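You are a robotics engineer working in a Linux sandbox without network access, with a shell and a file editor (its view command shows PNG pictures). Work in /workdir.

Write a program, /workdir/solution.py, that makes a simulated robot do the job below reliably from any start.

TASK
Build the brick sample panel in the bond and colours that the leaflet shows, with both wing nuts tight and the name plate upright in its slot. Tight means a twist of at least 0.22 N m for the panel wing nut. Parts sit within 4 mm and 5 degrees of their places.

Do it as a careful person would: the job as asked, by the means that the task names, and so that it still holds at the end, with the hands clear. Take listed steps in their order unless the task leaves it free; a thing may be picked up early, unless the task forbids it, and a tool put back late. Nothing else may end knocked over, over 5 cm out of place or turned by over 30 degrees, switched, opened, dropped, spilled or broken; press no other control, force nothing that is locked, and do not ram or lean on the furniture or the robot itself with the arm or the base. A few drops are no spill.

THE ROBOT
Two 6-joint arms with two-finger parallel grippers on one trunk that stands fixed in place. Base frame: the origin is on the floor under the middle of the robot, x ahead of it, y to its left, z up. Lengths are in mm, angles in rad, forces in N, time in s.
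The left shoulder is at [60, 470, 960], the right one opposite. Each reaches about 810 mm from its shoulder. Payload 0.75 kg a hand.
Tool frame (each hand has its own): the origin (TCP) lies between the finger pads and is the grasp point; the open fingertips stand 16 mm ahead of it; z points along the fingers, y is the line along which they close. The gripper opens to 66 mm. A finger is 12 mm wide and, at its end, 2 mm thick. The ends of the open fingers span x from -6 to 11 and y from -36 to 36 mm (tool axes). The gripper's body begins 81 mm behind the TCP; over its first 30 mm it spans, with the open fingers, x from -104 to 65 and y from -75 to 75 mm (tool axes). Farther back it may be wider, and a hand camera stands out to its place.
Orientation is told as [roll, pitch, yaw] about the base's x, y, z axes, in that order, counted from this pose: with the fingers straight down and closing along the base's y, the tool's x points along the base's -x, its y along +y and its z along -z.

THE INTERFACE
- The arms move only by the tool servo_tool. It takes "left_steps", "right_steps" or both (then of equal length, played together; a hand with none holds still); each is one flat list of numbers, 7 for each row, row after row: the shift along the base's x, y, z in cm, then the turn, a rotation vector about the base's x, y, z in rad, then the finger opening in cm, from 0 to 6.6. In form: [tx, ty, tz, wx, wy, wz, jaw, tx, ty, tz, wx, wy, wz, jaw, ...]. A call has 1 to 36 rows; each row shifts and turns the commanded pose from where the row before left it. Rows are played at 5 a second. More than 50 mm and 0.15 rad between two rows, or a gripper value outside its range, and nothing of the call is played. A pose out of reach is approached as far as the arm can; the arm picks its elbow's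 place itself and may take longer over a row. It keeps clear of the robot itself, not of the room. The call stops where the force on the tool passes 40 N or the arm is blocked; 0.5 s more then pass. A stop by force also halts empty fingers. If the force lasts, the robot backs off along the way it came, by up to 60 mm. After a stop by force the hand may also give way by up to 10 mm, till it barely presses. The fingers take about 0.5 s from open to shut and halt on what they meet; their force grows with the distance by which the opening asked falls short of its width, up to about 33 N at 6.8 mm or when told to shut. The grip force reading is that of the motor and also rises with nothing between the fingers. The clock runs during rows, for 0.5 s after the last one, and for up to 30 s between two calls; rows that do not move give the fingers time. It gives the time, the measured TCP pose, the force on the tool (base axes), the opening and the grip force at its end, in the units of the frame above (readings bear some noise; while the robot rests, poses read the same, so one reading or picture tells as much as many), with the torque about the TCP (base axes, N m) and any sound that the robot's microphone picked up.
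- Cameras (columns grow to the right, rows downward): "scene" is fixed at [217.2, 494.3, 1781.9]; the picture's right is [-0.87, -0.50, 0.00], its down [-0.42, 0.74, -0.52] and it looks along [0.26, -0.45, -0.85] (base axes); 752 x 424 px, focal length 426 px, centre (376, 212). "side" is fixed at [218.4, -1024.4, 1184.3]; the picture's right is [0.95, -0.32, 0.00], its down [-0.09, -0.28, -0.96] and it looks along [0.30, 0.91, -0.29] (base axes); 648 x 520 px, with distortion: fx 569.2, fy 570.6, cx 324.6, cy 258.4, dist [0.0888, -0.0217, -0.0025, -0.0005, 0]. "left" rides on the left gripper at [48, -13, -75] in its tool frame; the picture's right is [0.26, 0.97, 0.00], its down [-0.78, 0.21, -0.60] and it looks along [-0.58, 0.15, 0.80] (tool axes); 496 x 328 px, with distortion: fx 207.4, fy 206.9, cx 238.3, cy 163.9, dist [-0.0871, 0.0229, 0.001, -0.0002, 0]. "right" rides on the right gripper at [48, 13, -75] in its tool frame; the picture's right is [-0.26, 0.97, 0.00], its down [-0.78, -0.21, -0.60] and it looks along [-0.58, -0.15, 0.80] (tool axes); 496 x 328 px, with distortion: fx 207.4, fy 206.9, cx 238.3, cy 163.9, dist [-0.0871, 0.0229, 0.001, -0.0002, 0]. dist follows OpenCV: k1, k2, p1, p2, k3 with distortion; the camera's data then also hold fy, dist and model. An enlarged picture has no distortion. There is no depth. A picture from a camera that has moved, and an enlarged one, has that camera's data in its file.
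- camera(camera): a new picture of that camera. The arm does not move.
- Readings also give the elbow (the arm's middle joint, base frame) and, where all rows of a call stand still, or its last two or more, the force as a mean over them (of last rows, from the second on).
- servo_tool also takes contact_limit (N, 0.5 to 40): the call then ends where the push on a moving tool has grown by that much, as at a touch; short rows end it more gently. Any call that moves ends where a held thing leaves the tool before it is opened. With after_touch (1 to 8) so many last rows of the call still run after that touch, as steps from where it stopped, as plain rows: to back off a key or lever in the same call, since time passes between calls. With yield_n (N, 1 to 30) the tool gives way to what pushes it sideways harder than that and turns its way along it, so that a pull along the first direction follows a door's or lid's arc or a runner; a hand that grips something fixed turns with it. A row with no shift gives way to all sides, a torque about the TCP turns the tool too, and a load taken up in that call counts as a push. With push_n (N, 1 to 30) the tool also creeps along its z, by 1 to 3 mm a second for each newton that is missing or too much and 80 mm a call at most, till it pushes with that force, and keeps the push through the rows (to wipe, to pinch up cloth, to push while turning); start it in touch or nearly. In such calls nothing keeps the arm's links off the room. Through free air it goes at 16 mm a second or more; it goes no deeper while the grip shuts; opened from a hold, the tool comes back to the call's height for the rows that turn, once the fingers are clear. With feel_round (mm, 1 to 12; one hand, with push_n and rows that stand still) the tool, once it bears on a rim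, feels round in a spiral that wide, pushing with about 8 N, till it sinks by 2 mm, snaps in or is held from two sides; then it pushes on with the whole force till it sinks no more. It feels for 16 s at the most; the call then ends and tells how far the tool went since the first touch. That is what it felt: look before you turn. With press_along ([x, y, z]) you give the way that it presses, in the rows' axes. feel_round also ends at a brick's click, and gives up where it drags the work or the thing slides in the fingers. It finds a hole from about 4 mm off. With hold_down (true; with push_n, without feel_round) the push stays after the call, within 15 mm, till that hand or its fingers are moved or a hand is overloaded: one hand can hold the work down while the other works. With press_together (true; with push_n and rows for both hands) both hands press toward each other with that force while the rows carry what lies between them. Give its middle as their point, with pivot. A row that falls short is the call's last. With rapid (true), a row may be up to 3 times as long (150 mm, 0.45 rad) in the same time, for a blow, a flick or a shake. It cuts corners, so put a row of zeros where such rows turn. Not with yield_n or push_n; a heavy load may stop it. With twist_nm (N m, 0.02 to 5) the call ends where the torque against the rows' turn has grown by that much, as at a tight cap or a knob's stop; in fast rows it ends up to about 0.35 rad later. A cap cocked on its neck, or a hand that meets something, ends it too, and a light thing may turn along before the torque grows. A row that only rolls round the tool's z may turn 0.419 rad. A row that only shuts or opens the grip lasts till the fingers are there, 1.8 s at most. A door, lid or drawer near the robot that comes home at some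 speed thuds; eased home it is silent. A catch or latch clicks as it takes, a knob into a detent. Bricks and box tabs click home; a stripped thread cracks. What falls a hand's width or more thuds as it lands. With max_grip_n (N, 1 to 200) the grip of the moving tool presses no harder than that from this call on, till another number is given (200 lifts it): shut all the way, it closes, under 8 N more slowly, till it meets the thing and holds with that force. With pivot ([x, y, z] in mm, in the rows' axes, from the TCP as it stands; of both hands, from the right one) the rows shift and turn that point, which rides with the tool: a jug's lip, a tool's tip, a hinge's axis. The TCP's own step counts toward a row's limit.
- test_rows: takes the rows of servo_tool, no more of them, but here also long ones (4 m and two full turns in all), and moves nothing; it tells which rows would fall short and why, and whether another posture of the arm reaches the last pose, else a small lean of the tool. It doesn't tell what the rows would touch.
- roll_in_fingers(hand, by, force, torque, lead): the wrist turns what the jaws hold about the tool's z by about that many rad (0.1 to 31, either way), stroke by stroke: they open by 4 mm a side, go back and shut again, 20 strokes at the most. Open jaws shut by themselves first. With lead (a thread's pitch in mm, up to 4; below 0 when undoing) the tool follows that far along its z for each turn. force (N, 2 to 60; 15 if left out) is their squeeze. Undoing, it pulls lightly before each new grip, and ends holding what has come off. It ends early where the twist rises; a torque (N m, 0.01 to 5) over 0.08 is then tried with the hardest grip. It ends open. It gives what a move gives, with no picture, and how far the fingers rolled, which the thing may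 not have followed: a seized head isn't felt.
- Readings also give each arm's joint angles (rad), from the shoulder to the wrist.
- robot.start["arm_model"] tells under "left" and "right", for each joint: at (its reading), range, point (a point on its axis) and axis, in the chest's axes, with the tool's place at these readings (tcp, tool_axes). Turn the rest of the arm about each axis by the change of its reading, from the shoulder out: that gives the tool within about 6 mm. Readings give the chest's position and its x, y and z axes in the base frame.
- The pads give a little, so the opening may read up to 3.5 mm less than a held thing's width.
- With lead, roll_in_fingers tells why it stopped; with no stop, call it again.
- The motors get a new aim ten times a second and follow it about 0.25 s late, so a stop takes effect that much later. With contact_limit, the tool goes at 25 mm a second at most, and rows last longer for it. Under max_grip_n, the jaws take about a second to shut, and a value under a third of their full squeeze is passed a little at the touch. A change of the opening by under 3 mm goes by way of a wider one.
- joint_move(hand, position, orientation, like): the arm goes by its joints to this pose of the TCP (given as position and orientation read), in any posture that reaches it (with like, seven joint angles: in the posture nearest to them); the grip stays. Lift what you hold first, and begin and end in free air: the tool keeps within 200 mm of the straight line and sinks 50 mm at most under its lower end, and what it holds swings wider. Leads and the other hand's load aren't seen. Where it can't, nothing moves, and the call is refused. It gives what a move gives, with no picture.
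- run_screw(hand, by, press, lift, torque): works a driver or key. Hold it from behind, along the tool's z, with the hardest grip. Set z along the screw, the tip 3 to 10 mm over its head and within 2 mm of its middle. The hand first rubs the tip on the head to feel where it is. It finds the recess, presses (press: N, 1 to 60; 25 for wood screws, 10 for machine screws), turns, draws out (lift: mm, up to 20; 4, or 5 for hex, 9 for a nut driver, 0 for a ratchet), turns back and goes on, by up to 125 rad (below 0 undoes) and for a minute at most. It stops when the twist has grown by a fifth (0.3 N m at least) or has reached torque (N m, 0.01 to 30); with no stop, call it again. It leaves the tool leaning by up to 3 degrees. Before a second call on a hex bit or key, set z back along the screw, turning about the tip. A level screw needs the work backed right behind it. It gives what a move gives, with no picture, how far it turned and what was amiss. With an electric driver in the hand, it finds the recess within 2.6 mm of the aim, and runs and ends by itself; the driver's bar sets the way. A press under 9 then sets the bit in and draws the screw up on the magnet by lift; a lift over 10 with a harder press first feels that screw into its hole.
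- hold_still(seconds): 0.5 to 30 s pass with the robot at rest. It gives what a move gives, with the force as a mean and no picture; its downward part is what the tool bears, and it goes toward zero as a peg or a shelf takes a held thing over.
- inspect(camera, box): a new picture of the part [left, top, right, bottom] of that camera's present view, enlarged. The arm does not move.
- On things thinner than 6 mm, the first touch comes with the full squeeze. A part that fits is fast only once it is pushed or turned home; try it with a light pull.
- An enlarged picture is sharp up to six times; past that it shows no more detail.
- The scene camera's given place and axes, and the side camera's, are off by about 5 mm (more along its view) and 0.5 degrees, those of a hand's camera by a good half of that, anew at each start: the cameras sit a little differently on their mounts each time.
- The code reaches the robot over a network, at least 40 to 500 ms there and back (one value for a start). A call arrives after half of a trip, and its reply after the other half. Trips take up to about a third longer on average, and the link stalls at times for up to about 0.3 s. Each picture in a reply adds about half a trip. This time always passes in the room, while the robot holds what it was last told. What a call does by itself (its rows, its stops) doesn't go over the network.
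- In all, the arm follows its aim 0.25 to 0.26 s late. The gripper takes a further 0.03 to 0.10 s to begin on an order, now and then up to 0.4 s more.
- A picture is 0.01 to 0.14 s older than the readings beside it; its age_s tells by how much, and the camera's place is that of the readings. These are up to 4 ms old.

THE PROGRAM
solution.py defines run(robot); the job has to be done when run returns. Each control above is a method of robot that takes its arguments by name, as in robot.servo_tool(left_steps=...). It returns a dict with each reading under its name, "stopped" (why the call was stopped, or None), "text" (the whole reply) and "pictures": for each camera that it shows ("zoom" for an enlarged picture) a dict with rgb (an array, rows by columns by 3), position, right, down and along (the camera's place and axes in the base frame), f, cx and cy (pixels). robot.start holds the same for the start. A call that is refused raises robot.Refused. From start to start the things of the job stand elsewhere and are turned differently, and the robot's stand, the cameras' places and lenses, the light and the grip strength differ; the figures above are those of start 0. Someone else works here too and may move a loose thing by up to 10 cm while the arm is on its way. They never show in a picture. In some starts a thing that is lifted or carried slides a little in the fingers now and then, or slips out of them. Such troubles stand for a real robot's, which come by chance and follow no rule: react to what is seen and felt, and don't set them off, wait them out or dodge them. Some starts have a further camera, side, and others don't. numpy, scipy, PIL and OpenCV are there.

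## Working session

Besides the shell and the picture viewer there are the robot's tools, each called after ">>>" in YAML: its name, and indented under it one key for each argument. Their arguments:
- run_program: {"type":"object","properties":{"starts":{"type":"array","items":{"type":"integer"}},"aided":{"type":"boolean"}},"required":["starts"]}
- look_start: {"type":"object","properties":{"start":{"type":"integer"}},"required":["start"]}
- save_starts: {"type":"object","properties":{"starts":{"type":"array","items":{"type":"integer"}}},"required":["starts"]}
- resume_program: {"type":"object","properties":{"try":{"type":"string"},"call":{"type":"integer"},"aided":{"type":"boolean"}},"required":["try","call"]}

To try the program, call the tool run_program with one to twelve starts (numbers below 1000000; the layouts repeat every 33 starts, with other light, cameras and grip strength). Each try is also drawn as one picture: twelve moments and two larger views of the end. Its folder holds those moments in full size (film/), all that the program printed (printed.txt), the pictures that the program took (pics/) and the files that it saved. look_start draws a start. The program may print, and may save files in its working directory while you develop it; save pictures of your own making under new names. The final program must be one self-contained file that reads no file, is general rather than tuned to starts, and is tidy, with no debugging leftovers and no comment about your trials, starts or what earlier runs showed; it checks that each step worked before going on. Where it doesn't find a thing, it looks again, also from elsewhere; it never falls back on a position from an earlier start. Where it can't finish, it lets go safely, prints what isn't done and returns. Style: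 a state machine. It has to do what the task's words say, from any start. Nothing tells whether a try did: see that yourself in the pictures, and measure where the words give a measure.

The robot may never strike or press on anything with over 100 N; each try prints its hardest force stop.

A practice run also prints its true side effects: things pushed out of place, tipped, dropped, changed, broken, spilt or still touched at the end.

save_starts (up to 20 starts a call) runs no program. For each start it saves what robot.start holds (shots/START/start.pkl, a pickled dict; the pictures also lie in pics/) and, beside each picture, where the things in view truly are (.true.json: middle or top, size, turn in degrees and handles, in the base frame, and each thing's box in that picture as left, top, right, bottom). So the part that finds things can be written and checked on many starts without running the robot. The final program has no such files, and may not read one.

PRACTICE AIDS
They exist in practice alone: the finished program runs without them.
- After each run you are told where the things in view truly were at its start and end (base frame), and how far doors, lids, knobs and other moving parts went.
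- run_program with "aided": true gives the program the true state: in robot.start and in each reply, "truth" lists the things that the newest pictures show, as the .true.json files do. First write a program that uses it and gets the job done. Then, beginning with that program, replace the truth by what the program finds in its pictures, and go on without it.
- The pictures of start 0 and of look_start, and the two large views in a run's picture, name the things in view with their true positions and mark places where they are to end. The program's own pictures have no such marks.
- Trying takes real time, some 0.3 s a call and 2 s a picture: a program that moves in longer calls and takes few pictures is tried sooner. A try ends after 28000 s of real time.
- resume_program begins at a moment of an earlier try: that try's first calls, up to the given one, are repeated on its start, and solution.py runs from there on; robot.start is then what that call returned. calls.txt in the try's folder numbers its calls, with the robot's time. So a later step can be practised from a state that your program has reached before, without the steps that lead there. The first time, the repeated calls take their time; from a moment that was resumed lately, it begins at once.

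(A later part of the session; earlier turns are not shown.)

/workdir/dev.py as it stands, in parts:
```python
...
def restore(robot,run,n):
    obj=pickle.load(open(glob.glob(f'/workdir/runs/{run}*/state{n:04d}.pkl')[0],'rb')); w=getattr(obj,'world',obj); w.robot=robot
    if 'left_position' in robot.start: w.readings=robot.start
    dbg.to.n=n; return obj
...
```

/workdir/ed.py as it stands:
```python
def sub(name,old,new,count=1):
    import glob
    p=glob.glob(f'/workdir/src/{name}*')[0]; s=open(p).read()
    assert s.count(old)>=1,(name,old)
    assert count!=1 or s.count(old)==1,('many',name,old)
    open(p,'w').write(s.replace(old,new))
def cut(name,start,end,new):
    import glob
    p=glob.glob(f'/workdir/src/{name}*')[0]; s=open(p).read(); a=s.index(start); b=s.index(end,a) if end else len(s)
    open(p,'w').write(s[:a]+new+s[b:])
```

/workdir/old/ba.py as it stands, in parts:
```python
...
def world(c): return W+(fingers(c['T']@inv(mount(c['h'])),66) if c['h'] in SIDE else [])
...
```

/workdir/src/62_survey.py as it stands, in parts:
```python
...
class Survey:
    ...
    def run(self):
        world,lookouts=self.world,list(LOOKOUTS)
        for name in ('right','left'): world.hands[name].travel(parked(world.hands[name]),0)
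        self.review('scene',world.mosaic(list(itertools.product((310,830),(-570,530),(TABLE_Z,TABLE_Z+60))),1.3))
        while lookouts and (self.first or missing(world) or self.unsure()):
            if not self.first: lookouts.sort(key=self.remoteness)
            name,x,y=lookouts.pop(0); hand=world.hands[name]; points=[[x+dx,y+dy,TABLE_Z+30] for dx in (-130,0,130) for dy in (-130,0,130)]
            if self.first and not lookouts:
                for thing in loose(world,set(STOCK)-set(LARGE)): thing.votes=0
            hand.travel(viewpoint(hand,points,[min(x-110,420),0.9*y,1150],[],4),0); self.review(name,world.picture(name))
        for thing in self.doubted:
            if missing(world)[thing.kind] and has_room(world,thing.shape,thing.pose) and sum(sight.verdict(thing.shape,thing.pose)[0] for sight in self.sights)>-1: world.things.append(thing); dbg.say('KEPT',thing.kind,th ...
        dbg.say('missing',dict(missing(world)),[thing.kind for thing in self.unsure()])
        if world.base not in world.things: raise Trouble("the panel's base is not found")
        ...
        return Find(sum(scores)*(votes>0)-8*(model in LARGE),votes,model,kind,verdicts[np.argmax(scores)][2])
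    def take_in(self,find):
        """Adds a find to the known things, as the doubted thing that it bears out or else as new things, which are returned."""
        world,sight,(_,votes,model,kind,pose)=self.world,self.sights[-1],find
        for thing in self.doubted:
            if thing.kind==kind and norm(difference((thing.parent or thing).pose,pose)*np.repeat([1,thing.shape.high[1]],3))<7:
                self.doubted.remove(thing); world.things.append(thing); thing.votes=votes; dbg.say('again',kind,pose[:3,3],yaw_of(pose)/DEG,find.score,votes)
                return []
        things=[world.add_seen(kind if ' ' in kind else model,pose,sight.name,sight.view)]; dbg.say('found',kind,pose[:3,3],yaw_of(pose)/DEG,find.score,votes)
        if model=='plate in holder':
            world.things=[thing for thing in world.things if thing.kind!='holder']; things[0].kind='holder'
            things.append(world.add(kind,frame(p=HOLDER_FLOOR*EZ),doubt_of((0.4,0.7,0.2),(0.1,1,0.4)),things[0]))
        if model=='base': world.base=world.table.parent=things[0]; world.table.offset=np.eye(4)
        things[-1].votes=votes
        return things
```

```bash
cd /workdir; cat src/35_search.py; cat t32.py; ls runs/064_start138/pics | head -30; cat multi.py
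```

```text
# Searching a picture for a thing that rests somewhere on the table
GRID,TILE,LEVEL=2.5,130,4.
HUES=dict(table=(0,-0.01),buff=(0.03,0.07),brown=(0.15,0.02),red=(0.62,0.12),grey=(-0.09,-0.16),yellow=(0.08,0.3))
class Search:
    """Tries models at all points of a grid between the corners low and high, by the picture's edges as they lie on level planes."""
    def __init__(self,view,eye,low,high):
        self.view,self.eye,self.low=view,eye,np.array(low,float); self.count=((np.array(high)-low)/GRID).astype(int)
    @functools.lru_cache(80)
    def edges(self,level):
        """The merit and the direction of the edges on one plane, and where the picture covers it."""
        x,y=np.mgrid[-40:self.count[0]+40:0.5,-40:self.count[1]+40:0.5]*GRID+self.low[:,None,None]
        pixels=self.view.project(self.eye,np.dstack([x,y,np.full_like(x,level*LEVEL)]))
        shades=cv2.GaussianBlur(tints(self.view.sample(pixels))*np.float32([1,1.3,1.3]),(0,0),0.9)
        gx,gy=np.gradient(shades,axis=(0,1)); tensor=((gx+1j*gy)[::2,::2]**2).sum(-1); strength=np.abs(tensor)
        return np.float32(strength/(strength+0.03**2)),np.float32(np.angle(tensor)),self.view.inside(pixels[::2,::2],2)
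    @functools.lru_cache(100)
    def evidence(self,level,direction):
        merit,angle,covered=self.edges(level)
        return np.pad((merit*np.maximum(0,np.cos(angle-direction*np.pi/12))**4-0.2)*covered,100).astype(np.float32)
    def template(self,shape,pose,x,y):
        """The visible edge pieces of a model at a grid point: their planes, doubled directions, offsets in grid steps and weights."""
        point=self.low+np.array([x,y])*GRID; pose=self.placed(pose,x,y); sight=pose[:3,3]-self.eye[:3,3]; eye=frame(axes(sight,EX+0.1*EY),self.eye[:3,3]); lens=blank_view(round(norm(sight)/1.3,-1))
        pieces=Pieces(lens,eye,[(shape,pose)],[0],16+shape.high[1]/20); level=np.rint(pieces.points[:,2]/LEVEL)
        rays=[np.column_stack([pieces.middle+k*pieces.half,np.ones(len(pieces))])@eye[:3,:3].T for k in (-1,1)]
        a,b=(eye[:2,3]+ray[:,:2]/ray[:,2:]*(level[:,None]*LEVEL-eye[2,3]) for ray in rays)
        direction=np.rint(np.arctan2(*(b-a).T)*-24/np.pi)%24; edges=shape.edges[pieces.edge]
        used=(pieces.points[:,2]<TABLE_Z+60)|(edges[:,2]==edges[:,5])
        return np.column_stack([level,direction,np.rint(((a+b)/2-point)/GRID)])[used].astype(int).tolist(),pieces.weight[used]
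    def candidates(self,shape,poses,count):
        """The count best places of a model that may rest in these poses, each given as at the base frame's origin."""
        best,which=np.full(self.count,-np.inf,np.float32),np.zeros(self.count,int)
        spans=[np.linspace(0,n,-(-n//TILE)+1).astype(int) for n in self.count]
        for (x0,x1),(y0,y1) in itertools.product(*(zip(ends,ends[1:]) for ends in spans)):
            for number,pose in enumerate(poses):
                score=np.zeros((x1-x0,y1-y0),np.float32)
                for (level,direction,dx,dy),weight in zip(*self.template(shape,pose,(x0+x1)/2,(y0+y1)/2)):
                    cv2.scaleAdd(self.evidence(level,direction)[x0+dx+140:x1+dx+140,y0+dy+140:y1+dy+140],weight,score,score)
                which[x0:x1,y0:y1][score>best[x0:x1,y0:y1]]=number; best[x0:x1,y0:y1]=np.maximum(score,best[x0:x1,y0:y1])
        peaks=np.argwhere(best==cv2.dilate(best,np.ones((7,7)))); peaks=peaks[np.argsort(-best[tuple(peaks.T)])[:count]]
        return [self.placed(poses[which[x,y]],x,y) for x,y in peaks]
    def placed(self,pose,x,y): return shifted(pose,np.r_[self.low+np.array([x,y])*GRID,0])

@functools.lru_cache(4)
def blank_view(f): return View(dict(rgb=np.zeros((600,600,1)),f=f,cx=300,cy=300,along=EZ,down=EY,position=np.zeros(3)))
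def hue_of(view,eye,scene,number):
    """The name of the hue by which a thing's main paint differs from the table round it; None if too little of either shows."""
    shape,T=scene[number]; random=np.random.default_rng(0); hues=[]
    own=apply(T,random.uniform(shape.low,shape.high,(400,3))); around=np.r_[T[:2,3],TABLE_Z]+random.normal(0,(70,110,0),(400,3))
    for points,wanted in ((own,shape.paints[0]),(around,PAINT['table'])):
        pixels=view.project(eye,points); _,paint,owner,_=cast(scene,eye[:3,3],points-eye[:3,3])
        colours=view.sample(pixels[(paint==wanted)&view.inside(pixels)&((owner==number%len(scene))|(points is around))])
        if len(colours)<12: return None
        clear=colours[colours.max(1)<250]; hues.append(np.median(tints(clear if len(clear)>12 else colours)[:,1:],0))
    return min(HUES,key=lambda name:norm(hues[0]-hues[1]-HUES[name]))
"""survey replay on logged pictures"""
import os; os.environ['OMP_NUM_THREADS']='1'
from replay import *
import multiprocessing as mp
def truth_things(truth):
    out=[]
    class W:
        table=R0()
        def add(s,k,T,d,parent=None): out.append((k,T if parent is None else parent@T)); return out[-1][1]
    populate(W(),truth); return out
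def one(run):
    out=[]; fin={}
    class Q:
        def say(s,*a):
            if a[0] in ('found','RESIZED','REOPENED','again','KEPT','missing','doubtful'): out.append(' '.join(str(f1(x[:2],0) if isinstance(x,np.ndarray) else round(x,1+(abs(x)<1)) if isinstance(x,float) else x) for x in a))
        def __getattr__(s,k): return lambda *a,**k:None
    dbg.to=Q(); text=open(rundir(run)+'/log.txt').read().split(' missing ')[0]; ids=[int(x) for x in re.findall(r' look (\d+) ',text)]
    first=[load(run,i) for i in range(3)]; r=R0(); r.start=dict(first[0]['r'],pictures={c['cam']:pic(c['view']) for c in first}); w=World(r); prev=0; t0=time.time(); shots=[]
    for i in ids:
        c=load(run,i)
        if i<2 or c['n']!=prev: shots.append(c)
        prev=c['n']
    def nxt(*a,**k):
        c=shots.pop(0); w.readings=dict(c['r'],time=len(shots)); out.append(f"-- {c['cam']}")
        for h in w.hands.values(): h.jaw=h.gap if h.gap>0.5 else 0
        return c['view']
    for _ in range(2): name=shots[0]['cam']; w.learn(name,nxt(),w.hands[name].fingers)
    out.clear(); lib.LOOKOUTS=[(c['cam'],0,0) for c in shots[1:]]; w.mosaic=w.picture=nxt; Hand.travel=lambda *a:None; lib.viewpoint=lambda *a:None
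    s=Survey(w); s.run(); out.append(f'{time.time()-t0:.0f}s n={len(w.mean)}'); brief=out[-2:]
    got=[(t.kind,t.pose) for t in w.things]; pickle.dump(got,open(f'/tmp/sv_{run}.pkl','wb')); truth=first[2]['truth'] if not os.path.exists(rundir(run)+'/truth0.pkl') else pickle.load(open(rundir(run)+'/truth0.pkl','rb'))
    weak=[]
    for t in [t for t in w.things if t.kind in STOCK]:
        i=w.things.index(t); w.things.remove(t); s.stage(); f=s.rate('plate in holder' if t.kind=='plate' else t.kind,(t.parent or t).pose); w.things.insert(i,t); weak.append((round(float(f.score),1),int(f.votes),t.kind))
    brief.append(str(sorted(weak)[:3]))
    if truth:
        for k,T in truth_things(truth):
            d=min([norm(P[:2,3]-T[:2,3]) for kk,P in got if kk==k],default=999)
            if d>(80 if k=='leaflet' else 12): brief.append(f'WRONG {k} {f1(T[:2,3],0)} {d:.0f}')
    open(f'/tmp/sv_{run}.txt','w').write(' | '.join(out).replace('| --','\n--')+'\n')
    return run,brief
if __name__=='__main__':
    runs=[os.path.basename(d) for a in sys.argv[1:] for d in sorted(glob.glob(f'runs/{a}*'))]
    for run,out in mp.Pool(2).imap(one,runs): print(run,' | '.join(out),flush=True)
000_left.json
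000_left.png
000_right.json
000_right.png
000_scene.json
000_scene.png
000_side.json
000_side.png
006_zoom.json
006_zoom.png
007_zoom.json
007_zoom.png
010_left.json
010_left.png
013_left.json
013_left.png
016_right.json
016_right.png
019_right.json
019_right.png
022_right.json
022_right.png
025_left.json
025_left.png
028_left.json
028_left.png
030_left.json
030_left.png
041_zoom.json
041_zoom.png
"""multi.py cols scale flags run:idx,idx ..."""
import sys
from dev import *
from mont import mont
a=sys.argv; ims=[]
for spec in a[4:]:
    run,idx=spec.split(':')
    for i in eval('['+idx+']'):
        c=load(run,i); v=c['view']; im=draw(v,c['eye'],[(shape_of(k),T) for k,T in c['scene']],float(a[2])*min(496/v.size[0],328/v.size[1]),'e' in a[3])
        if c['cam'] in SIDE and c['eye'][2,1]>0.3: im=im[::-1,::-1].copy()
        cv2.putText(im,f"{run[-3:]} {i} {c['cam']}",(3,14),0,0.5,(0,255,255),1); ims.append(im)
mont(ims,'v/a.png',int(a[1]))
```

```bash
cd /workdir; python3 t32.py 064_start138; cat /tmp/sv_064_start138.txt | cut -c1-1500; grep -n "look [0-9]* " runs/064_start138/log.txt | head -16 | cut -c1-150; grep -n "plate" runs/064_start138/log.txt | head -20 | cut -c1-200
```

```text
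064_start138 missing {} [] | 93s n=202 | [(6.5, 2, 'plate'), (9.4, 2, 'nut'), (12.8, 3, 'half buff')]
-- scene | found base [635 1] 0.33 49.6 1 | found rail [479 16] 1.3 48.3 1 | found rail [428 -3] -0.4 46.3 1 | found rail [363 -67] 3.6 42.9 1 | found rail [528 -31] 0.41 39.6 1 | found leaflet [685 -324] 0.63 4.4 1 | found full red [452 406] -2.6 28.4 1 | found full brown [497 410] 1.6 27.6 1 | found half red [554 331] -0.3 16.0 1 | found full brown [368 358] -1.3 14.2 1 | found full brown [489 -374] -0.47 12.4 1 | found full brown [431 -351] 1.2 12.5 1 | found half red [698 216] 15.1 11.8 1 | found full buff [381 -405] 0.28 7.4 1 | found half buff [534 -324] -6.1 5.5 1 | found half buff [586 -293] 8.8 4.5 1 | found plate [654 335] 0.33 7.2 1 | found nut [597 365] -23.5 5.9 1 | found nut [540 -447] -26.0 4.5 1 
-- left | again base [631 -6] 0.31 57.6 1 | again rail [423 -13] -0.39 71.8 2 | again rail [357 -77] 3.6 61.6 2 | again rail [474 7] 1.3 71.9 2 | again rail [523 -40] 0.43 54.2 2 | again leaflet [680 -332] 0.53 4.2 1 | again full red [447 399] -2.6 46.6 2 | again full brown [492 403] 1.6 40.6 2 | again full brown [362 350] -1.2 26.3 2 | again half red [549 323] -0.35 16.5 1 | again half red [693 208] 15.1 12.3 1 | again full brown [484 -386] -0.43 12.1 1 | again full brown [426 -369] 1.2 12.1 1 | again full buff [376 -418] 0.25 11.0 1 | again half buff [529 -336] -6.1 6.1 1 | again half buff [581 -304] 8.7 5.9 1 | found plate [645 335] 0.34 6.0 1 | again nut [592 358] -23.5 6.0 1 | again nut [535 -459] -25.7 4.4 1 
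-- left | again base [630 -6] 0.24 72.9 2 | again leaflet [679 -331] 0.44 4.3 1 | again half red [549 325] -0.41 28.3 2 | again half red [693 209] 15.1 18.9 2 | again full brown [483 -380] -0.63 12.0 1 | again full brown [425 -368] 1.2 12.0 1 | again full buff [375 -417] 0.19 11.0 1 | again half buff [529 -336] -6.2 6.2 1 | again half buff [580 -303] 8.6 5.9 1 | again plate [645 336] 0.26 7.2 2 | again nut [592 359] -23.5 9.5 2 | again nut [534 -458] -25.7 4.4 1 
-- right | again leaflet [671 -336] -0.22 16.6 2 | again full brown [476 -390] -0.8 12.0 1 | again full brown [417 -373] 0.9 12.1 1 | again full buff [367 -421] -0.11 11.0 1 | again half buff [521 -341] -6.5 6.0 1 | again half buff [573 -308] 8.3 6.0 1 | again nut [526 -463] -26.1 4.4 1 
-- right | again full brown [417 -371] 0.87 25.8 2 | again full brown [475 -393] -0.86 24.3 2 | again full buff [367 -422] 0.18 22.6 2 | again half buff [521 -342] -6.5 9.7 2 | again half buff [573 -315] 8.3 6.2 1 | again nut [524 -465] -24.1 10.4 2 
-- right | again half buff [572 -310] 8.3 10.6 2 
-- left | again rail [416 -16] -0.81 166.4 7 | again rail [468 3] 0.92 188.9 7 | again rail [350 -80] 3.1 137.5 6 | again rail [516 -44] 0.02 140.2 6 | again full red [443 396] -3.0 65.0 4 | again full brown [358 348] -1.6 57.6 4 | again full brown [488 400] 1.2 52.8 5 | again full brown [474 -393] -0.82 34.6 3 | again half red [545 320] -0.72 30.7 3 | again full brown [417 -370] 0.79 29.8 3 | again half red [688 203] 14.7 24.2 3 | again full buff [367 -421] 0.09 22.6 2 | again half buff [520 -341] -6.5 15.4 3 | again half buff [572 -309] 8.2 12.8 3 | again plate [641 321] -0.12 6.6 2 | again nut [526 -465] -27.2 16.8 3 | again nut [588 354] -23.8 9.5 2 | missing {} [] | 93s n=202
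2:#0 0s look 0 left q0.68 n36 x2.5 hand[0.0 0.0 0.0][0.0 0.0 0.0]
3:#1 1s look 1 right q0.75 n33 x0.8 hand[0.0 0.0 0.0][0.0 0.0 0.0]
5:#6 10s look 2 scene q0.00 n33 x0.8
25:#6 10s look 3 scene q0.67 n1153 x1.1
26:#8 35s look 4 left q0.62 n357 x2.1 hand[3.5 -4.8 3.2][-3.0 -1.0 -1.6]
48:#8 35s look 5 left q0.00 n357 x2.1 hand[0.0 0.0 0.0][0.0 0.0 0.0]
49:#10 62s look 6 left q0.63 n337 x1.7 hand[2.4 2.5 -0.5][-0.2 -0.0 -0.2]
64:#12 86s look 7 right q0.69 n412 x1.6 hand[4.6 -1.3 4.7][-0.5 -1.4 0.0]
73:#14 101s look 8 right q0.61 n427 x2.4 hand[-1.0 -1.9 -2.0][-1.5 -0.2 -0.0]
83:#16 115s look 9 right q0.62 n521 x1.5 hand[0.3 0.9 -0.7][-0.2 -0.1 -0.1]
88:#18 122s look 10 left q0.57 n503 x1.6 hand[0.1 -1.5 0.9][-0.4 -0.1 -0.1]
115:#20 155s look 11 left q0.55 n140 x1.5 hand[-1.3 0.7 -0.3][0.1 0.1 0.1]
119:#22 157s look 12 left q0.58 n112 x0.8 hand[0.3 -0.3 -0.0][-0.0 0.1 0.0]
124:#32 172s look 13 right q0.60 n365 x2.6 hand[-0.6 -0.1 1.1][0.0 0.0 -0.0] full brown[-0.7 -0.5 -0.5][0.1 -0.5 0.4] m0.69
125:#33 172s look 14 left q0.66 n311 x2.7 hand[-0.5 -0.5 -0.4][0.0 0.0 -0.2] full brown[-0.7 -2.8 0.8][-0.3 0.3 -0.8] m0.73
129:#37 176s look 15 right q0.63 n255 x1.3 hand[0.0 -0.7 -0.2][-0.0 0.2 -0.0] full brown[0.3 0.0 0.2][-0.0 -0.1 0.1] m0.82
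22:#6 10s found plate [653.5 335.0 740.0] 0.32 7.14 1
45:#8 35s found plate [645.4 335.5 740.0] 0.33 5.94 1
61:#10 62s again plate [645.4 336.0 740.0] 0.26 7.26 2
106:#18 122s again plate [641.5 321.7 740.0] -0.13 6.55 2
662:#546 839s STATE choose the name plate
663:#546 839s STATE fetch the name plate
669:  File "/workdir/src/74_plate.py", line 42, in fetch
670:    self.hand,self.part=self.world.hands['right'],self.stock()[0]; hand,giver,plate=self.hand,self.hand.other,self.part
675:lib.Trouble: no plate is found
677:#546 839s STATE recover the name plate
678:#546 839s STATE survey the name plate
681:#550 846s STATE choose the name plate
682:#550 846s STATE fetch the name plate
688:  File "/workdir/src/74_plate.py", line 42, in fetch
689:    self.hand,self.part=self.world.hands['right'],self.stock()[0]; hand,giver,plate=self.hand,self.hand.other,self.part
694:lib.Trouble: no plate is found
696:#550 846s STATE recover the name plate
697:#550 846s STATE survey the name plate
700:#554 849s STATE choose the name plate
701:#554 849s STATE fetch the name plate
```

```bash
cd /workdir; python3 - <<'E'
from ed import *
sub('62',"for sight in self.sights)>-1: world.things.append(thing); dbg","for sight in self.sights)>-1: self.restore(thing); dbg")
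sub('62',"self.doubted.remove(thing); world.things.append(thing); thing.votes=votes","self.doubted.remove(thing); self.restore(thing); thing.votes=votes")
sub('62',"    def take_in(self,find):\n",'''    def restore(self,thing):
        """Makes a doubted thing a known one again, a plate together with its own holder."""
        if thing.parent is not None: self.world.things=[known for known in self.world.things if known.kind!='holder']+[thing.parent]
        self.world.things.append(thing)
    def take_in(self,find):
''')
E
grep -n "votes" src/40_world.py; ./ov 064_start132 170
```

```text
10:        self.slot=None if doubt is None else world.reserve(doubt); self.match,self.votes=None,np.inf
109:#20 137s missing {} []
111:#20 137s STATE fetch the full brown slip 1 of course 1
114:#20 137s pick full brown left [408.3 322.4 740.0] z [0.0 -0.5 -0.9] skew 0.0
132:#42 203s landed [-9.1 -9.0 -102.3 100.7 1.5 -0.0] 0 4 11
133:#43 205s landed [-9.6 -9.5 -102.0 101.0 0.5 -0.8] 0 4 12.2
138:#48 211s rel [-0.1 -0.6 0.6] [-0.1 -0.5 0.0] 0.69
141:#48 211s STATE fetch the full brown slip 2 of course 1
144:#48 211s pick full brown right [507.2 -457.9 740.0] z [0.0 0.3 -0.9] skew 0.0
165:#69 249s landed [-11.0 -12.4 -100.1 102.9 -2.4 -1.7] 0 4 11
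170:#74 255s rel [-0.2 0.4 0.3] [0.0 -0.1 0.1] 0.67
173:#74 255s STATE review the rail on course 1
175:#75 255s review 0.69 0.53
177:#75 255s STATE fetch the rail on course 1
178:#75 255s pick rail left [403.5 -53.9 740.0] z [0.0 -0.5 -0.9] skew 0.0
215:#129 343s rel [0.2 -0.0 0.1] [-0.1 0.2 -0.0] 0.45
218:#129 343s STATE fetch the half red slip 1 of course 2
221:#129 343s pick half red left [565.2 266.8 740.0] z [0.0 -0.2 -1.0] skew 0.0
240:#149 378s landed [-9.2 -9.1 -49.8 51.7 -0.8 -1.1] 0 4 11
241:#150 379s landed [-9.4 -9.2 -50.1 51.4 -0.2 -0.8] 0 4 12.2
246:#155 386s rel [0.3 -0.3 0.1] [0.0 0.1 -0.0] 0.61
249:#155 386s STATE fetch the full buff slip 2 of course 2
252:#155 386s pick full buff right [393.5 -408.4 740.0] z [0.0 0.8 -0.6] skew 0.0
271:#174 426s landed [-8.6 -7.4 -101.5 101.5 -2.2 -0.7] 0 4 11
272:#175 428s landed [-9.2 -8.3 -103.1 99.8 0.3 0.6] 0 4 12.2
273:#176 429s landed [-9.0 -8.1 -103.1 99.9 -0.3 0.1] 0 4 13.4
274:#177 431s landed [-10.7 -10.9 -103.2 99.8 2.0 3.4] 0 4 14.6
275:#178 432s landed [-9.6 -9.5 -103.9 99.1 -0.1 0.1] 0 6 14.6
280:#183 438s rel [-1.3 -1.9 1.0] [0.1 1.9 0.3] 0.63
283:#186 442s rel again [0.5 -2.9 0.3] [0.1 -0.8 0.1] 0.6
284:#186 442s STATE mend the full buff slip 2 of course 2
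289:#197 462s landed [-8.9 -7.1 -100.5 102.5 -2.1 -0.8] 0 4 11
290:#198 464s landed [-8.8 -7.0 -101.3 101.7 -0.7 0.2] 0 4 12.2
291:#199 465s landed [-10.0 -9.7 -102.3 100.7 -1.6 -1.6] 0 4 13.4
296:#204 471s rel [-1.1 -1.6 0.8] [0.1 2.0 0.2] 0.61
299:#204 471s STATE fetch the half red slip 3 of course 2
303:#204 471s pick half red left [745.5 183.9 739.9] z [0.8 -0.1 -0.6] skew 56.08
322:#225 518s pick half red right [407.1 -1.6 740.0] z [0.0 0.0 -1.0] skew 0.0
343:#248 555s landed [-7.8 -8.2 -51.6 49.9 -0.6 -0.5] 0 4 11
344:#249 556s landed [-10.4 -11.0 -51.9 49.6 -1.1 -0.9] 0 4 12.2
349:#254 563s rel [-0.1 0.7 -0.7] [0.0 -0.0 -0.2] 0.66
352:#254 563s STATE review the rail on course 2
354:#255 563s review 0.53 0.57 0.59
356:#255 563s STATE fetch the rail on course 2
357:#255 563s pick rail left [461.9 -58.8 740.1] z [0.0 -0.5 -0.9] skew 0.0
376:lib.Trouble: the rail has left the fingers
378:#264 586s STATE recover the rail on course 2
388:#273 608s missing {} []
390:#273 608s STATE fetch the rail on course 2
391:#273 608s pick rail left [473.7 -31.1 740.0] z [0.0 -0.3 -0.9] skew 0.0
407:lib.Trouble: the left hand cannot reach a pose
409:#284 631s STATE recover the rail on course 2
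426:#302 666s missing {} []
428:#302 666s STATE fetch the rail on course 2
429:#302 666s pick rail left [403.5 -2.0 740.0] z [0.0 -0.5 -0.9] skew 0.0
466:#353 751s rel [-0.2 -0.3 -0.2] [0.0 1.1 -0.0] 0.48
469:#353 751s STATE fetch the full brown slip 1 of course 3
472:#353 751s pick full brown left [509.7 305.1 740.2] z [0.0 -0.6 -0.8] skew 0.0
490:#374 789s landed [-11.5 -9.6 -102.8 100.2 1.8 -0.2] 0 4 11
495:#379 795s rel [-0.1 -0.8 0.4] [0.0 -0.0 0.1] 0.57
498:#379 795s STATE fetch the full brown slip 2 of course 3
501:#379 795s pick full brown right [457.3 -442.3 740.1] z [0.0 0.5 -0.9] skew 0.0
521:#402 837s landed [-10.7 -11.6 -99.6 103.4 -1.6 -0.3] 0 4 11
526:#407 843s rel [-0.2 0.5 -0.3] [-0.0 -0.2 -0.0] 0.6
529:#407 843s STATE review the rail on course 3
531:#408 843s review 0.62 0.55
533:#408 843s STATE fetch the rail on course 3
534:#408 843s pick rail left [516.1 -67.7 739.8] z [0.0 -0.7 -0.7] skew 0.0
576:#468 945s rel [-0.2 -0.5 0.1] [0.0 1.1 -0.1] 0.66
579:#468 945s STATE fetch the half buff slip 1 of course 4
582:#468 945s pick half buff right [568.8 -324.6 739.9] z [0.0 0.0 -1.0] skew 0.0
596:#488 984s pick half buff left [400.1 -2.1 740.0] z [0.0 -0.6 -0.8] skew 0.0
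614:lib.Trouble: the half buff has left the fingers
616:#497 1000s STATE recover the half buff slip 1 of course 4
626:#506 1030s missing {} []
628:#506 1030s STATE fetch the half buff slip 1 of course 4
631:#506 1030s pick half buff left [401.6 4.7 740.0] z [0.0 -0.6 -0.8] skew 0.0
650:#524 1069s landed [-9.5 -9.0 -50.4 51.1 0.8 0.4] 0 4 11
655:#529 1074s rel [0.5 0.1 0.2] [0.0 0.2 0.0] 0.56
658:#529 1074s STATE fetch the full red slip 2 of course 4
661:#529 1074s pick full red left [461.2 324.0 740.0] z [0.0 0.0 -1.0] skew 0.0
675:#549 1109s pick full red right [398.2 1.9 740.0] z [0.0 0.8 -0.6] skew 0.0
694:#568 1143s landed [-9.9 -8.8 -102.1 100.9 -2.7 -2.3] 0 4 11
699:#573 1149s rel [0.4 0.2 -0.3] [-0.1 0.3 -0.0] 0.69
702:#573 1149s STATE fetch the half buff slip 3 of course 4
705:#573 1149s pick half buff right [629.3 -383.1 739.7] z [0.0 0.5 -0.9] skew 0.0
726:#596 1189s landed [-10.1 -9.9 -51.1 50.3 -0.4 0.5] 0 4 11
731:#601 1195s rel [0.2 -0.1 -0.4] [-0.0 0.0 -0.0] 0.64
734:#601 1195s STATE review the rail on course 4
736:#602 1195s review 0.65 0.65 0.61
738:#602 1195s STATE fetch the rail on course 4
742:#606 1205s pick DRAW left [-60.0 1.3 -0.1] 45.0
744:#610 1210s RELOCATED 1 [54.6 61.0 57.6 38.2 -21.9 -8.6 -14.0 -19.5 -28.5 -32.4 -40.1 -41.7 -43.2 -21.2]
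749:#610 1210s pick rail left [516.1 -27.3 740.0] z [0.0 -0.5 -0.9] skew 0.0
788:#661 1294s rel [0.3 -0.5 0.3] [0.2 -0.5 -0.0] 0.82
791:#661 1294s STATE fetch the name plate
792:#661 1294s pick plate left [688.9 277.3 744.8] z [0.3 -0.5 -0.8] skew 17.0
845:#716 1376s rel [-0.1 -1.6 0.1] [-0.0 0.3 -0.1] 0.53
848:#716 1376s STATE fetch the right wing nut
849:#716 1376s pick nut right [593.4 -512.0 739.5] z [0.7 0.0 -0.7] skew 0.0
933:#799 1674s TEXT ['stopped in row 13 (right hand): the torque grew by the amount asked; the commanded pose is now the measured one']
958:#821 1717s STATE fetch the left wing nut
959:#821 1717s pick nut left [616.4 402.1 740.0] z [0.7 0.0 -0.7] skew 0.0
1009:lib.Trouble: the wing nut does not go on its rod
1011:#873 1784s STATE recover the left wing nut
1099:#960 2084s TEXT ['stopped in row 7 (left hand): the torque grew by the amount asked; the commanded pose is now the measured one']
1107:#969 2096s RELOCATED 10 [-2.6 -2.9 -3.5 -3.0 -2.3 -3.1 -3.4 -2.3 -2.1 -1.9 2.9 2.2]
1115:#972 2105s STATE finish []
```

```bash
cd /workdir; ./lo 064_start132 357 430 190; cat src/72_rails.py
```

```text
357:#255 563s pick rail left [461.9 -58.8 740.1] z [0.0 -0.5 -0.9] skew 0.0
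358:#257 570s look 85 left q0.67 n222 x1.1 hand[-0.5 0.6 -1.1][0.1 0.1 -0.0]
359:#257 570s located rail [8.6]
360:#257 570s confirm 0.86 grey
361:#257 570s seen rail est [462.2 -58.9 746.6] yaw 0.3 tilt 0.1 | true [460 -60 746] 0.0 0
362:#259 572s look 86 left q0.68 n154 x1.2 hand[0.8 0.0 0.7][-0.1 -0.1 0.1]
363:#260 574s miss [-0.5 0.2 -0.8]
364:#261 575s shut left [462.3 -8.3 756.1] q [0.78 1.01 1.04 0.48 0.77 2.09] F [-2.5 3.9 1.8] M [0.09 0.17 -0.02] gap 26.4 33.0
376:lib.Trouble: the rail has left the fingers
378:#264 586s STATE recover the rail on course 2
379:#265 588s STATE survey the rail on course 2
380:#271 597s look 87 scene q0.59 n1054 x1.2
381:#271 597s size full red 32.95 14.67 0.76
382:#271 597s size half buff 7.4 3.67 0.32
383:#271 597s size half buff 6.92 2.66 0.29
384:#271 597s found rail [473.7 -31.1 740.0] 1.12 33.61 1
385:#271 597s look 88 scene q0.57 n103 x0.1
386:#273 608s look 89 left q0.57 n388 x0.5 hand[-0.5 -0.7 -0.1][-0.1 0.1 -0.0]
387:#273 608s again rail [473.7 -31.1 740.0] 1.12 46.88 2
388:#273 608s missing {} []
389:#273 608s STATE choose the rail on course 2
390:#273 608s STATE fetch the rail on course 2
391:#273 608s pick rail left [473.7 -31.1 740.0] z [0.0 -0.3 -0.9] skew 0.0
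392:#275 615s look 90 left q0.66 n221 x1.8 hand[0.1 0.3 -0.8][-0.0 0.2 0.2]
393:#275 615s located rail [8.4]
394:#275 615s confirm 0.84 grey
395:#275 615s seen rail est [473.4 -31.1 746.5] yaw 1.1 tilt 0.0 | true [472 -32 746] 1.0 0
396:#277 617s look 91 left q0.68 n189 x0.6 hand[-0.0 -0.1 0.0][-0.0 -0.0 -0.0]
397:#281 624s miss [8.5 -1.8 11.7]
398:#282 625s shut left [480.4 16.5 765.7] q [0.77 1.02 0.94 0.25 0.92 2.28] F [0.1 2.0 10.0] M [-0.11 -0.09 0.06] gap 26.5 32.9
407:lib.Trouble: the left hand cannot reach a pose
409:#284 631s STATE recover the rail on course 2
410:#287 635s look 92 left q0.70 n81 x3.7 hand[-2.7 0.7 -1.8][0.3 0.4 -0.2] rail[-2.9 0.8 -5.6][4.5 0.5 0.3] m0.75
411:#288 635s look 93 scene q0.56 n781 x2.0 rail[0.7 -0.2 0.5][-0.5 0.1 0.3] m0.33
412:#288 635s to put rail est [396.9 0.1 767.6] yaw 0.4 tilt 4.0 | true [398 0 768] 0.0 5
413:#294 645s look 94 left q0.69 n137 x1.8 hand[-1.2 0.4 -0.8][0.1 0.2 -0.1]
414:#294 645s put rail est [401.7 -1.7 746.5] yaw -0.4 tilt 0.0 | true [402 -3 746] -1.0 0
415:#294 645s STATE survey the rail on course 2
416:#300 655s look 95 scene q0.56 n1158 x3.9
417:#300 655s doubtful rail [510.6 -58.2 740.0] 0.11
418:#300 655s size full red 32.27 14.71 0.76
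419:#300 655s size half buff 7.49 3.46 0.31
420:#300 655s size half buff 6.97 2.69 0.3
421:#300 655s found rail [515.6 -67.7 740.0] 0.69 26.86 1
422:#300 655s look 96 scene q0.50 n100 x0.1
423:#302 666s look 97 right q0.53 n389 x1.3 hand[-0.6 0.9 0.5][0.3 0.2 0.3]
424:#302 666s size half buff 2.3 1.15 0.29
425:#302 666s again rail [516.1 -67.7 740.0] 0.93 54.58 2
426:#302 666s missing {} []
427:#302 666s STATE choose the rail on course 2
428:#302 666s STATE fetch the rail on course 2
429:#302 666s pick rail left [403.5 -2.0 740.0] z [0.0 -0.5 -0.9] skew 0.0
430:#304 676s look 98 left q0.74 n167 x0.8 hand[0.2 -0.1 0.1][-0.0 -0.1 -0.1]
# Threading a rail. One hand lifts it from the table, the other takes it over from the front, with
# a level tool, sets one hole after the other on its rod and lets it down.
RAIL_HEIGHT=WEB+2*LIP
HOLES=np.array([[0,ROD_Y,LIP],[0,-ROD_Y,LIP]])
ROD_TIPS=np.array([[0,ROD_Y,ROD_TOP],[0,-ROD_Y,ROD_TOP]])
def rail_grips(hand,places):
    """Grips from above, at these distances from the middle toward the hand's side."""
    return [top_grip(RAIL_HEIGHT,RAIL_HEIGHT-1-5.4*np.sin(tilt),-hand.side*tilt,-hand.side*camera_side,along*hand.side)
        for along in places for tilt in np.array([30,40,45,20,10])*DEG for camera_side in (1,-1)]
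def front_grip(hand,depth):
    return tool_with(pointing(-20*DEG*hand.side,np.pi/2,hand.side*np.pi/2),FINGERTIP,np.array([depth-RAIL_WIDTH/2,-2*hand.side,RAIL_HEIGHT/2]))
def over_rods(base,offsets):
    """A rail's pose when its left and right holes lie at these offsets from the rods' tips."""
    left,right=ROD_TIPS+offsets; y=unit(left-right)
    return base.pose@tool_with(axes(EZ-y*y[2],y),HOLES[0],left)
def hole_offsets(base,rail): return apply(inverse(base.pose)@rail.pose,HOLES)-ROD_TIPS
def stirring(attempt):
    """Level shifts along a spiral out and back, wider at each attempt, that help a hole down the tip of its rod."""
    parts=np.linspace(0,1,19)[1:] if attempt else []
    return [(1.5+0.5*attempt)*np.sin(np.pi*part)*rz(6*np.pi*part+attempt)[0] for part in parts]
def swaying(attempt):
    """Shifts to both sides and back, wider at each attempt, that pass the second hole slowly over the tip of its rod."""
    parts=np.linspace(0,1,29)[1:] if attempt else []
    return [min(3.5+attempt,7)*np.sin(np.pi*(2*part+attempt))*EX for part in parts]
def thread(hand,seat,deep):
    """Puts the held rail on the rods, the far hole first, and lets it drop on its seat; deep tells of a grip over its whole width."""
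    world,rail,watcher=hand.world,hand.held,hand.other; far=int(hand.side>0); tips=apply(world.base.pose,ROD_TIPS)
    def offsets(at_far,at_near): return np.outer(np.roll([at_far,at_near],far),EZ)
    def at(offsets): return over_rods(world.base,offsets)@inverse(held)
    def look(both):
        world.look(watcher.name,tips[far],130)
        if both: world.look('scene',tips[1-far],150)
        dbg.say('holes',hole_offsets(world.base,rail))
    def feel(aim,shifts,both):
        hand.move(*(at(aim+shift) for shift in (0,*shifts)),step=4,turn=0.02,touch=True)
        rail.loosen(doubt_of(0.3,(1,0.4,0.2))); look(both)
        return hole_offsets(world.base,rail)
    held=rail.local; lowest=(inverse(world.base.pose)@seat())[2,3]+LIP-ROD_TOP+(40 if deep else 13)
    watch(watcher,tips,tips[far]+[-150,70*watcher.side,70],room_needed(hand,[hand.pose]+[shifted(at(offsets(10,24)),[x,0,0]) for x in (0,-60,-120)]))
    hand.travel(at(offsets(25,39))); rail.loosen(pad_doubt(inverse(held),1.5,1))
    for _ in range(2):
        look(True); held=rail.local; hand.settle(at(offsets(6,20)),apply(held,HOLES),0.8,3)
    aim=offsets(-7,9)
    for attempt in range(6):
        seen=feel(aim,stirring(attempt),False)[far]
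        if seen[2]<-3.5: break
        aim-=seen*[0.5,0.5,0]+(aim[:,2].mean()>max(lowest,-12))*offsets(2,4)
    else: raise Trouble('the first hole of the rail does not go on its rod')
    aim=np.maximum(offsets(-12,-9),lowest)
    for attempt in range(6):
        seen=feel(aim,[np.outer(np.arange(2)!=far,shift) for shift in swaying(attempt)],True)
        if seen[:,2].max()<-3.5: break
        aim[1-far,0]-=0.3*seen[1-far,0]; aim[:,2]=np.maximum(aim[:,2]-np.clip(4+seen[far,2]/3,-3,3),lowest-2)
    else: raise Trouble('the second hole of the rail does not go on its rod')
    hand.move(at(offsets(lowest,lowest)),step=12,touch=True); dbg.state(hand,'low'); dbg.true(rail)
    let_go(hand,seat(),doubt_of((1,1,3),(0.6,2,0.2)),world.base); hand.send([hand.aim]*4,np.linspace(18,52 if deep else 19,4))
    here=shifted(hand.pose,-10*deep*EZ); hand.move(back(here,28),back(here,50),step=7,touch=True)

class RailStep(Step):
    def __init__(self,world,course,slips):
        super().__init__(world,'rail',f'the rail on course {course+1}'); self.below=slips
        self.z,self.deep=course_floor(course)+SLIP_HEIGHT-LIP,course<len(COURSES)-1
    def seat(self): return self.world.base.pose@place(0,0,self.z)
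    def focus(self): return self.seat()[:3,3],RAIL_LENGTH
    def fetch(self):
        self.hand=self.world.hands['right' if self.seat()[1,3]<0 else 'left']; giver=self.hand.other
        rail,grips=min(self.stock(),key=lambda rail:rail.pose[0,3]),rail_grips(giver,[40])
        for _ in range(2): draw_near(giver,rail,grips)
        self.part=fetch(giver,[rail],grips,lambda hand:rail_grips(hand,[0,25,50,70]))
        hand_over(giver,place(480,20*self.hand.side,960),front_grip(self.hand,RAIL_WIDTH+2 if self.deep else 11))
    def fit(self): thread(self.hand,self.seat,self.deep)
```

```bash
cd /workdir; ./ov 064_start134 150 | grep -v "landed\|STATE fetch\|review"; echo; ./ov 064_start141 150 | grep -v "landed\|STATE fetch\|review"
```

```text
108:#20 121s missing {} []
113:#20 121s pick full brown left [356.1 399.1 740.0] z [0.0 -0.3 -0.9] skew 0.0
137:#45 188s rel [0.4 -1.0 0.3] [-0.1 -0.4 0.1] 0.77
143:#45 188s pick full brown right [473.8 -392.2 740.0] z [0.0 0.2 -1.0] skew 0.0
169:#71 227s rel [-0.3 0.8 0.7] [0.0 0.3 -0.0] 0.72
177:#72 227s pick rail left [339.9 27.0 740.0] z [0.0 -0.5 -0.9] skew 0.0
216:#127 307s rel [0.3 -0.2 -0.1] [-0.2 -0.2 -0.1] 0.63
222:#127 307s pick half red left [528.3 312.4 740.0] z [0.0 0.0 -1.0] skew 0.0
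246:#156 349s rel [0.7 0.4 -0.3] [-0.0 -0.3 0.1] 0.72
252:#156 349s pick full buff right [337.1 -401.0 740.0] z [0.0 0.6 -0.8] skew 0.0
279:#183 395s rel [0.4 -1.0 -0.1] [0.2 0.2 0.0] 0.7
286:#183 395s pick half red left [688.8 212.0 739.9] z [0.3 -0.5 -0.8] skew 16.88
305:#207 438s pick half red right [373.7 -1.3 740.0] z [0.0 0.0 -1.0] skew 0.0
332:#236 478s rel [0.6 1.2 0.0] [0.0 0.3 0.1] 0.76
340:#237 478s pick rail left [421.2 -8.5 739.9] z [0.0 -0.5 -0.9] skew 0.0
377:#293 555s rel [-0.1 -0.4 1.0] [-0.1 -0.3 -0.1] 0.65
383:#293 555s pick full brown left [485.7 331.2 740.3] z [0.0 -0.5 -0.9] skew 0.0
406:#319 596s rel [-0.6 -0.3 0.6] [0.0 0.2 -0.1] 0.73
412:#319 596s pick full brown right [415.3 -376.1 739.9] z [0.0 0.3 -0.9] skew 0.0
437:#348 638s rel [-0.5 0.8 0.4] [-0.1 -0.4 0.0] 0.66
445:#349 638s pick rail left [466.4 -12.0 739.8] z [0.0 -0.5 -0.9] skew 0.0
452:#357 650s TEXT ['stopped in row 1 (left hand): the force on the tool passed its limit at 40 N (the readings are from after the stop); the commande
483:#404 713s rel [-0.0 -0.6 0.7] [0.0 -0.2 0.0] 0.73
489:#404 713s pick half buff right [538.5 -307.5 739.9] z [0.0 0.0 -1.0] skew 0.0
503:#425 748s pick half buff left [405.9 0.6 740.0] z [0.0 -0.5 -0.9] skew 0.0
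527:#451 786s rel [0.2 0.2 0.1] [0.0 -0.9 0.2] 0.68
533:#451 786s pick full red left [447.8 382.4 740.3] z [0.0 0.0 -1.0] skew 0.0
547:#470 819s pick full red right [406.0 1.5 740.0] z [0.0 0.8 -0.6] skew 0.0
574:#498 858s rel [0.3 0.3 0.0] [-0.2 -0.4 -0.1] 0.73
580:#498 858s pick half buff right [599.3 -345.4 739.2] z [0.0 0.5 -0.9] skew 0.0
606:#527 899s rel [-0.6 0.4 0.3] [-0.0 -0.3 0.0] 0.67
617:#532 908s pick DRAW left [-30.0 -0.6 -0.0] 25.0
623:#536 912s pick rail left [509.8 19.3 740.0] z [0.0 -0.5 -0.9] skew 0.0
660:#587 986s rel [0.2 -0.4 0.7] [0.1 -0.9 -0.0] 0.77
664:#587 986s pick plate left [644.5 321.8 744.7] z [0.0 -0.5 -0.9] skew 0.0
712:#642 1060s RELOCATED 2 [25.8 -4.4 28.4 2.4 -0.6]
719:#644 1060s rel [0.9 -1.5 -0.0] [-0.1 4.9 -0.2] 0.59
722:#647 1067s rel again [1.9 -1.3 -0.6] [-0.4 2.7 -0.6] 0.57
723:#647 1067s STATE mend the name plate
736:#666 1086s rel [-0.6 -1.4 -0.4] [-0.1 -0.6 0.0] 0.59
740:#666 1086s pick nut right [607.7 -485.6 739.3] z [0.5 0.0 -0.9] skew 0.0
829:#755 1381s TEXT ['stopped in row 15 (right hand): the torque grew by the amount asked; the commanded pose is now the measured one']
846:#768 1407s pick nut left [545.3 414.9 740.0] z [0.3 0.0 -1.0] skew 0.0
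859:#783 1429s pick nut left [402.1 -0.7 740.0] z [0.7 0.0 -0.7] skew 0.0
947:#877 1710s TEXT ['stopped in row 8 (left hand): the torque grew by the amount asked; the commanded pose is now the measured one']
955:#886 1722s RELOCATED 10 [-2.0 -2.0 -1.6 -1.5 -1.4 -2.8 -1.9 -1.9 -0.1 1.1 3.8 -1.7]
963:#889 1730s STATE finish []

107:#20 113s missing {} []
112:#20 113s pick full brown left [360.1 403.9 740.0] z [0.0 -0.2 -1.0] skew 0.0
135:#43 176s rel [0.1 -0.7 0.4] [-0.1 -1.3 0.0] 0.75
141:#43 176s pick full brown right [467.7 -359.4 740.0] z [0.0 0.2 -1.0] skew 0.0
169:#71 216s rel [-0.1 0.6 0.8] [0.0 -0.6 0.1] 0.73
177:#72 216s pick rail left [346.2 49.3 740.0] z [0.0 -0.5 -0.9] skew 0.0
217:#121 284s rel [0.1 -0.2 0.2] [-0.2 -0.9 -0.0] 0.63
223:#121 284s pick half red left [594.7 291.7 739.9] z [0.0 0.0 -1.0] skew 0.0
247:#145 318s rel [-0.2 0.2 0.2] [0.0 -1.3 0.0] 0.67
253:#145 318s pick full buff right [325.3 -378.8 740.1] z [0.0 0.6 -0.8] skew 0.0
279:#170 360s rel [0.0 -1.0 0.4] [0.1 -0.7 0.2] 0.65
285:#170 360s pick half red left [519.1 316.4 740.0] z [0.0 0.0 -1.0] skew 0.0
299:#189 389s pick half red right [361.9 0.3 740.0] z [0.0 0.0 -1.0] skew 0.0
326:#216 424s rel [-0.8 0.9 0.5] [0.1 -0.8 0.0] 0.74
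334:#217 424s pick rail left [406.4 -10.6 739.7] z [0.0 -0.5 -0.9] skew 0.0
372:#263 486s rel [0.3 0.0 0.3] [-0.1 -1.2 0.0] 0.63
378:#263 486s pick full brown left [481.4 340.6 739.7] z [0.0 -0.3 -0.9] skew 0.0
401:#287 522s rel [-0.6 0.2 0.8] [-0.1 -1.5 0.0] 0.74
407:#287 522s pick full brown right [415.4 -393.9 740.0] z [0.0 0.3 -0.9] skew 0.0
432:#314 560s rel [-0.5 0.3 0.3] [0.0 -1.2 0.0] 0.79
440:#315 560s pick rail left [464.1 -3.9 739.5] z [0.0 -0.5 -0.9] skew 0.0
473:#362 624s TEXT ['stopped in row 7 (right hand): the force on the tool passed its limit at 40 N (the readings are from after the stop); the command
478:#366 625s rel [-1.1 -0.2 1.3] [-0.2 -3.1 0.1] 0.35
484:#366 625s pick half buff right [530.1 -329.8 740.1] z [0.0 0.0 -1.0] skew 0.0
485:#367 629s TEXT ['stopped in row 6 (right hand): the force on the tool passed its limit at 40 N (the readings are from after the stop); the command
486:#369 630s TROUBLE 5_handling.py", line 71, in pick
497:lib.Trouble: the right hand has met something
499:#369 630s STATE recover the half buff slip 1 of course 4
505:#376 638s missing {} []
510:#376 638s pick half buff right [530.1 -329.9 740.0] z [0.0 0.0 -1.0] skew 0.0
525:#395 671s pick half buff left [401.5 -0.3 740.0] z [0.0 -0.5 -0.9] skew 0.0
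549:#421 709s rel [0.6 -0.2 0.1] [0.0 -1.1 -0.0] 0.57
555:#421 709s pick full red left [430.5 381.4 739.7] z [0.0 0.0 -1.0] skew 0.0
569:#439 738s pick full red right [403.2 -1.8 740.0] z [0.0 0.8 -0.6] skew 0.0
594:#464 772s rel [0.8 -0.4 0.4] [-0.1 -1.4 -0.0] 0.73
600:#464 772s pick half buff right [581.0 -336.5 739.5] z [0.0 0.5 -0.9] skew 0.0
626:#492 809s rel [0.3 -0.2 0.9] [-0.0 -2.3 0.0] 0.61
637:#497 816s pick DRAW left [-45.0 1.0 -0.2] 30.0
639:#501 820s RELOCATED 1 [44.2 54.7 54.4 42.1 2.9 -17.3 -9.8 4.9 2.1 -1.1 3.4]
644:#501 820s pick rail left [497.5 17.9 740.0] z [0.0 -0.5 -0.9] skew 0.0
681:#549 884s rel [-0.7 -0.4 1.0] [0.0 -1.9 -0.1] 0.68
685:#549 884s pick plate left [634.9 327.6 744.9] z [0.0 -0.5 -0.9] skew 0.0
737:#607 957s rel [-0.3 -1.8 -0.3] [-0.1 -0.3 -0.2] 0.55
741:#607 957s pick nut right [610.8 -430.3 739.6] z [0.7 0.0 -0.7] skew 0.0
742:#609 964s RELOCATED 2 [-0.0 -3.9 2.4 -5.2 -2.8]
825:#689 1235s TEXT ['stopped in row 13 (right hand): the torque grew by the amount asked; the commanded pose is now the measured one']
850:#710 1270s pick nut left [574.2 463.5 740.1] z [0.7 0.0 -0.7] skew 0.0
932:#793 1545s TEXT ['stopped in row 8 (left hand): the torque grew by the amount asked; the commanded pose is now the measured one']
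940:#802 1557s RELOCATED 11 [-1.3 -1.6 -2.9 -2.9 -3.4 -2.6 -3.3 -3.0 -2.8 -2.0 -0.7 2.7]
948:#805 1564s STATE finish []
```

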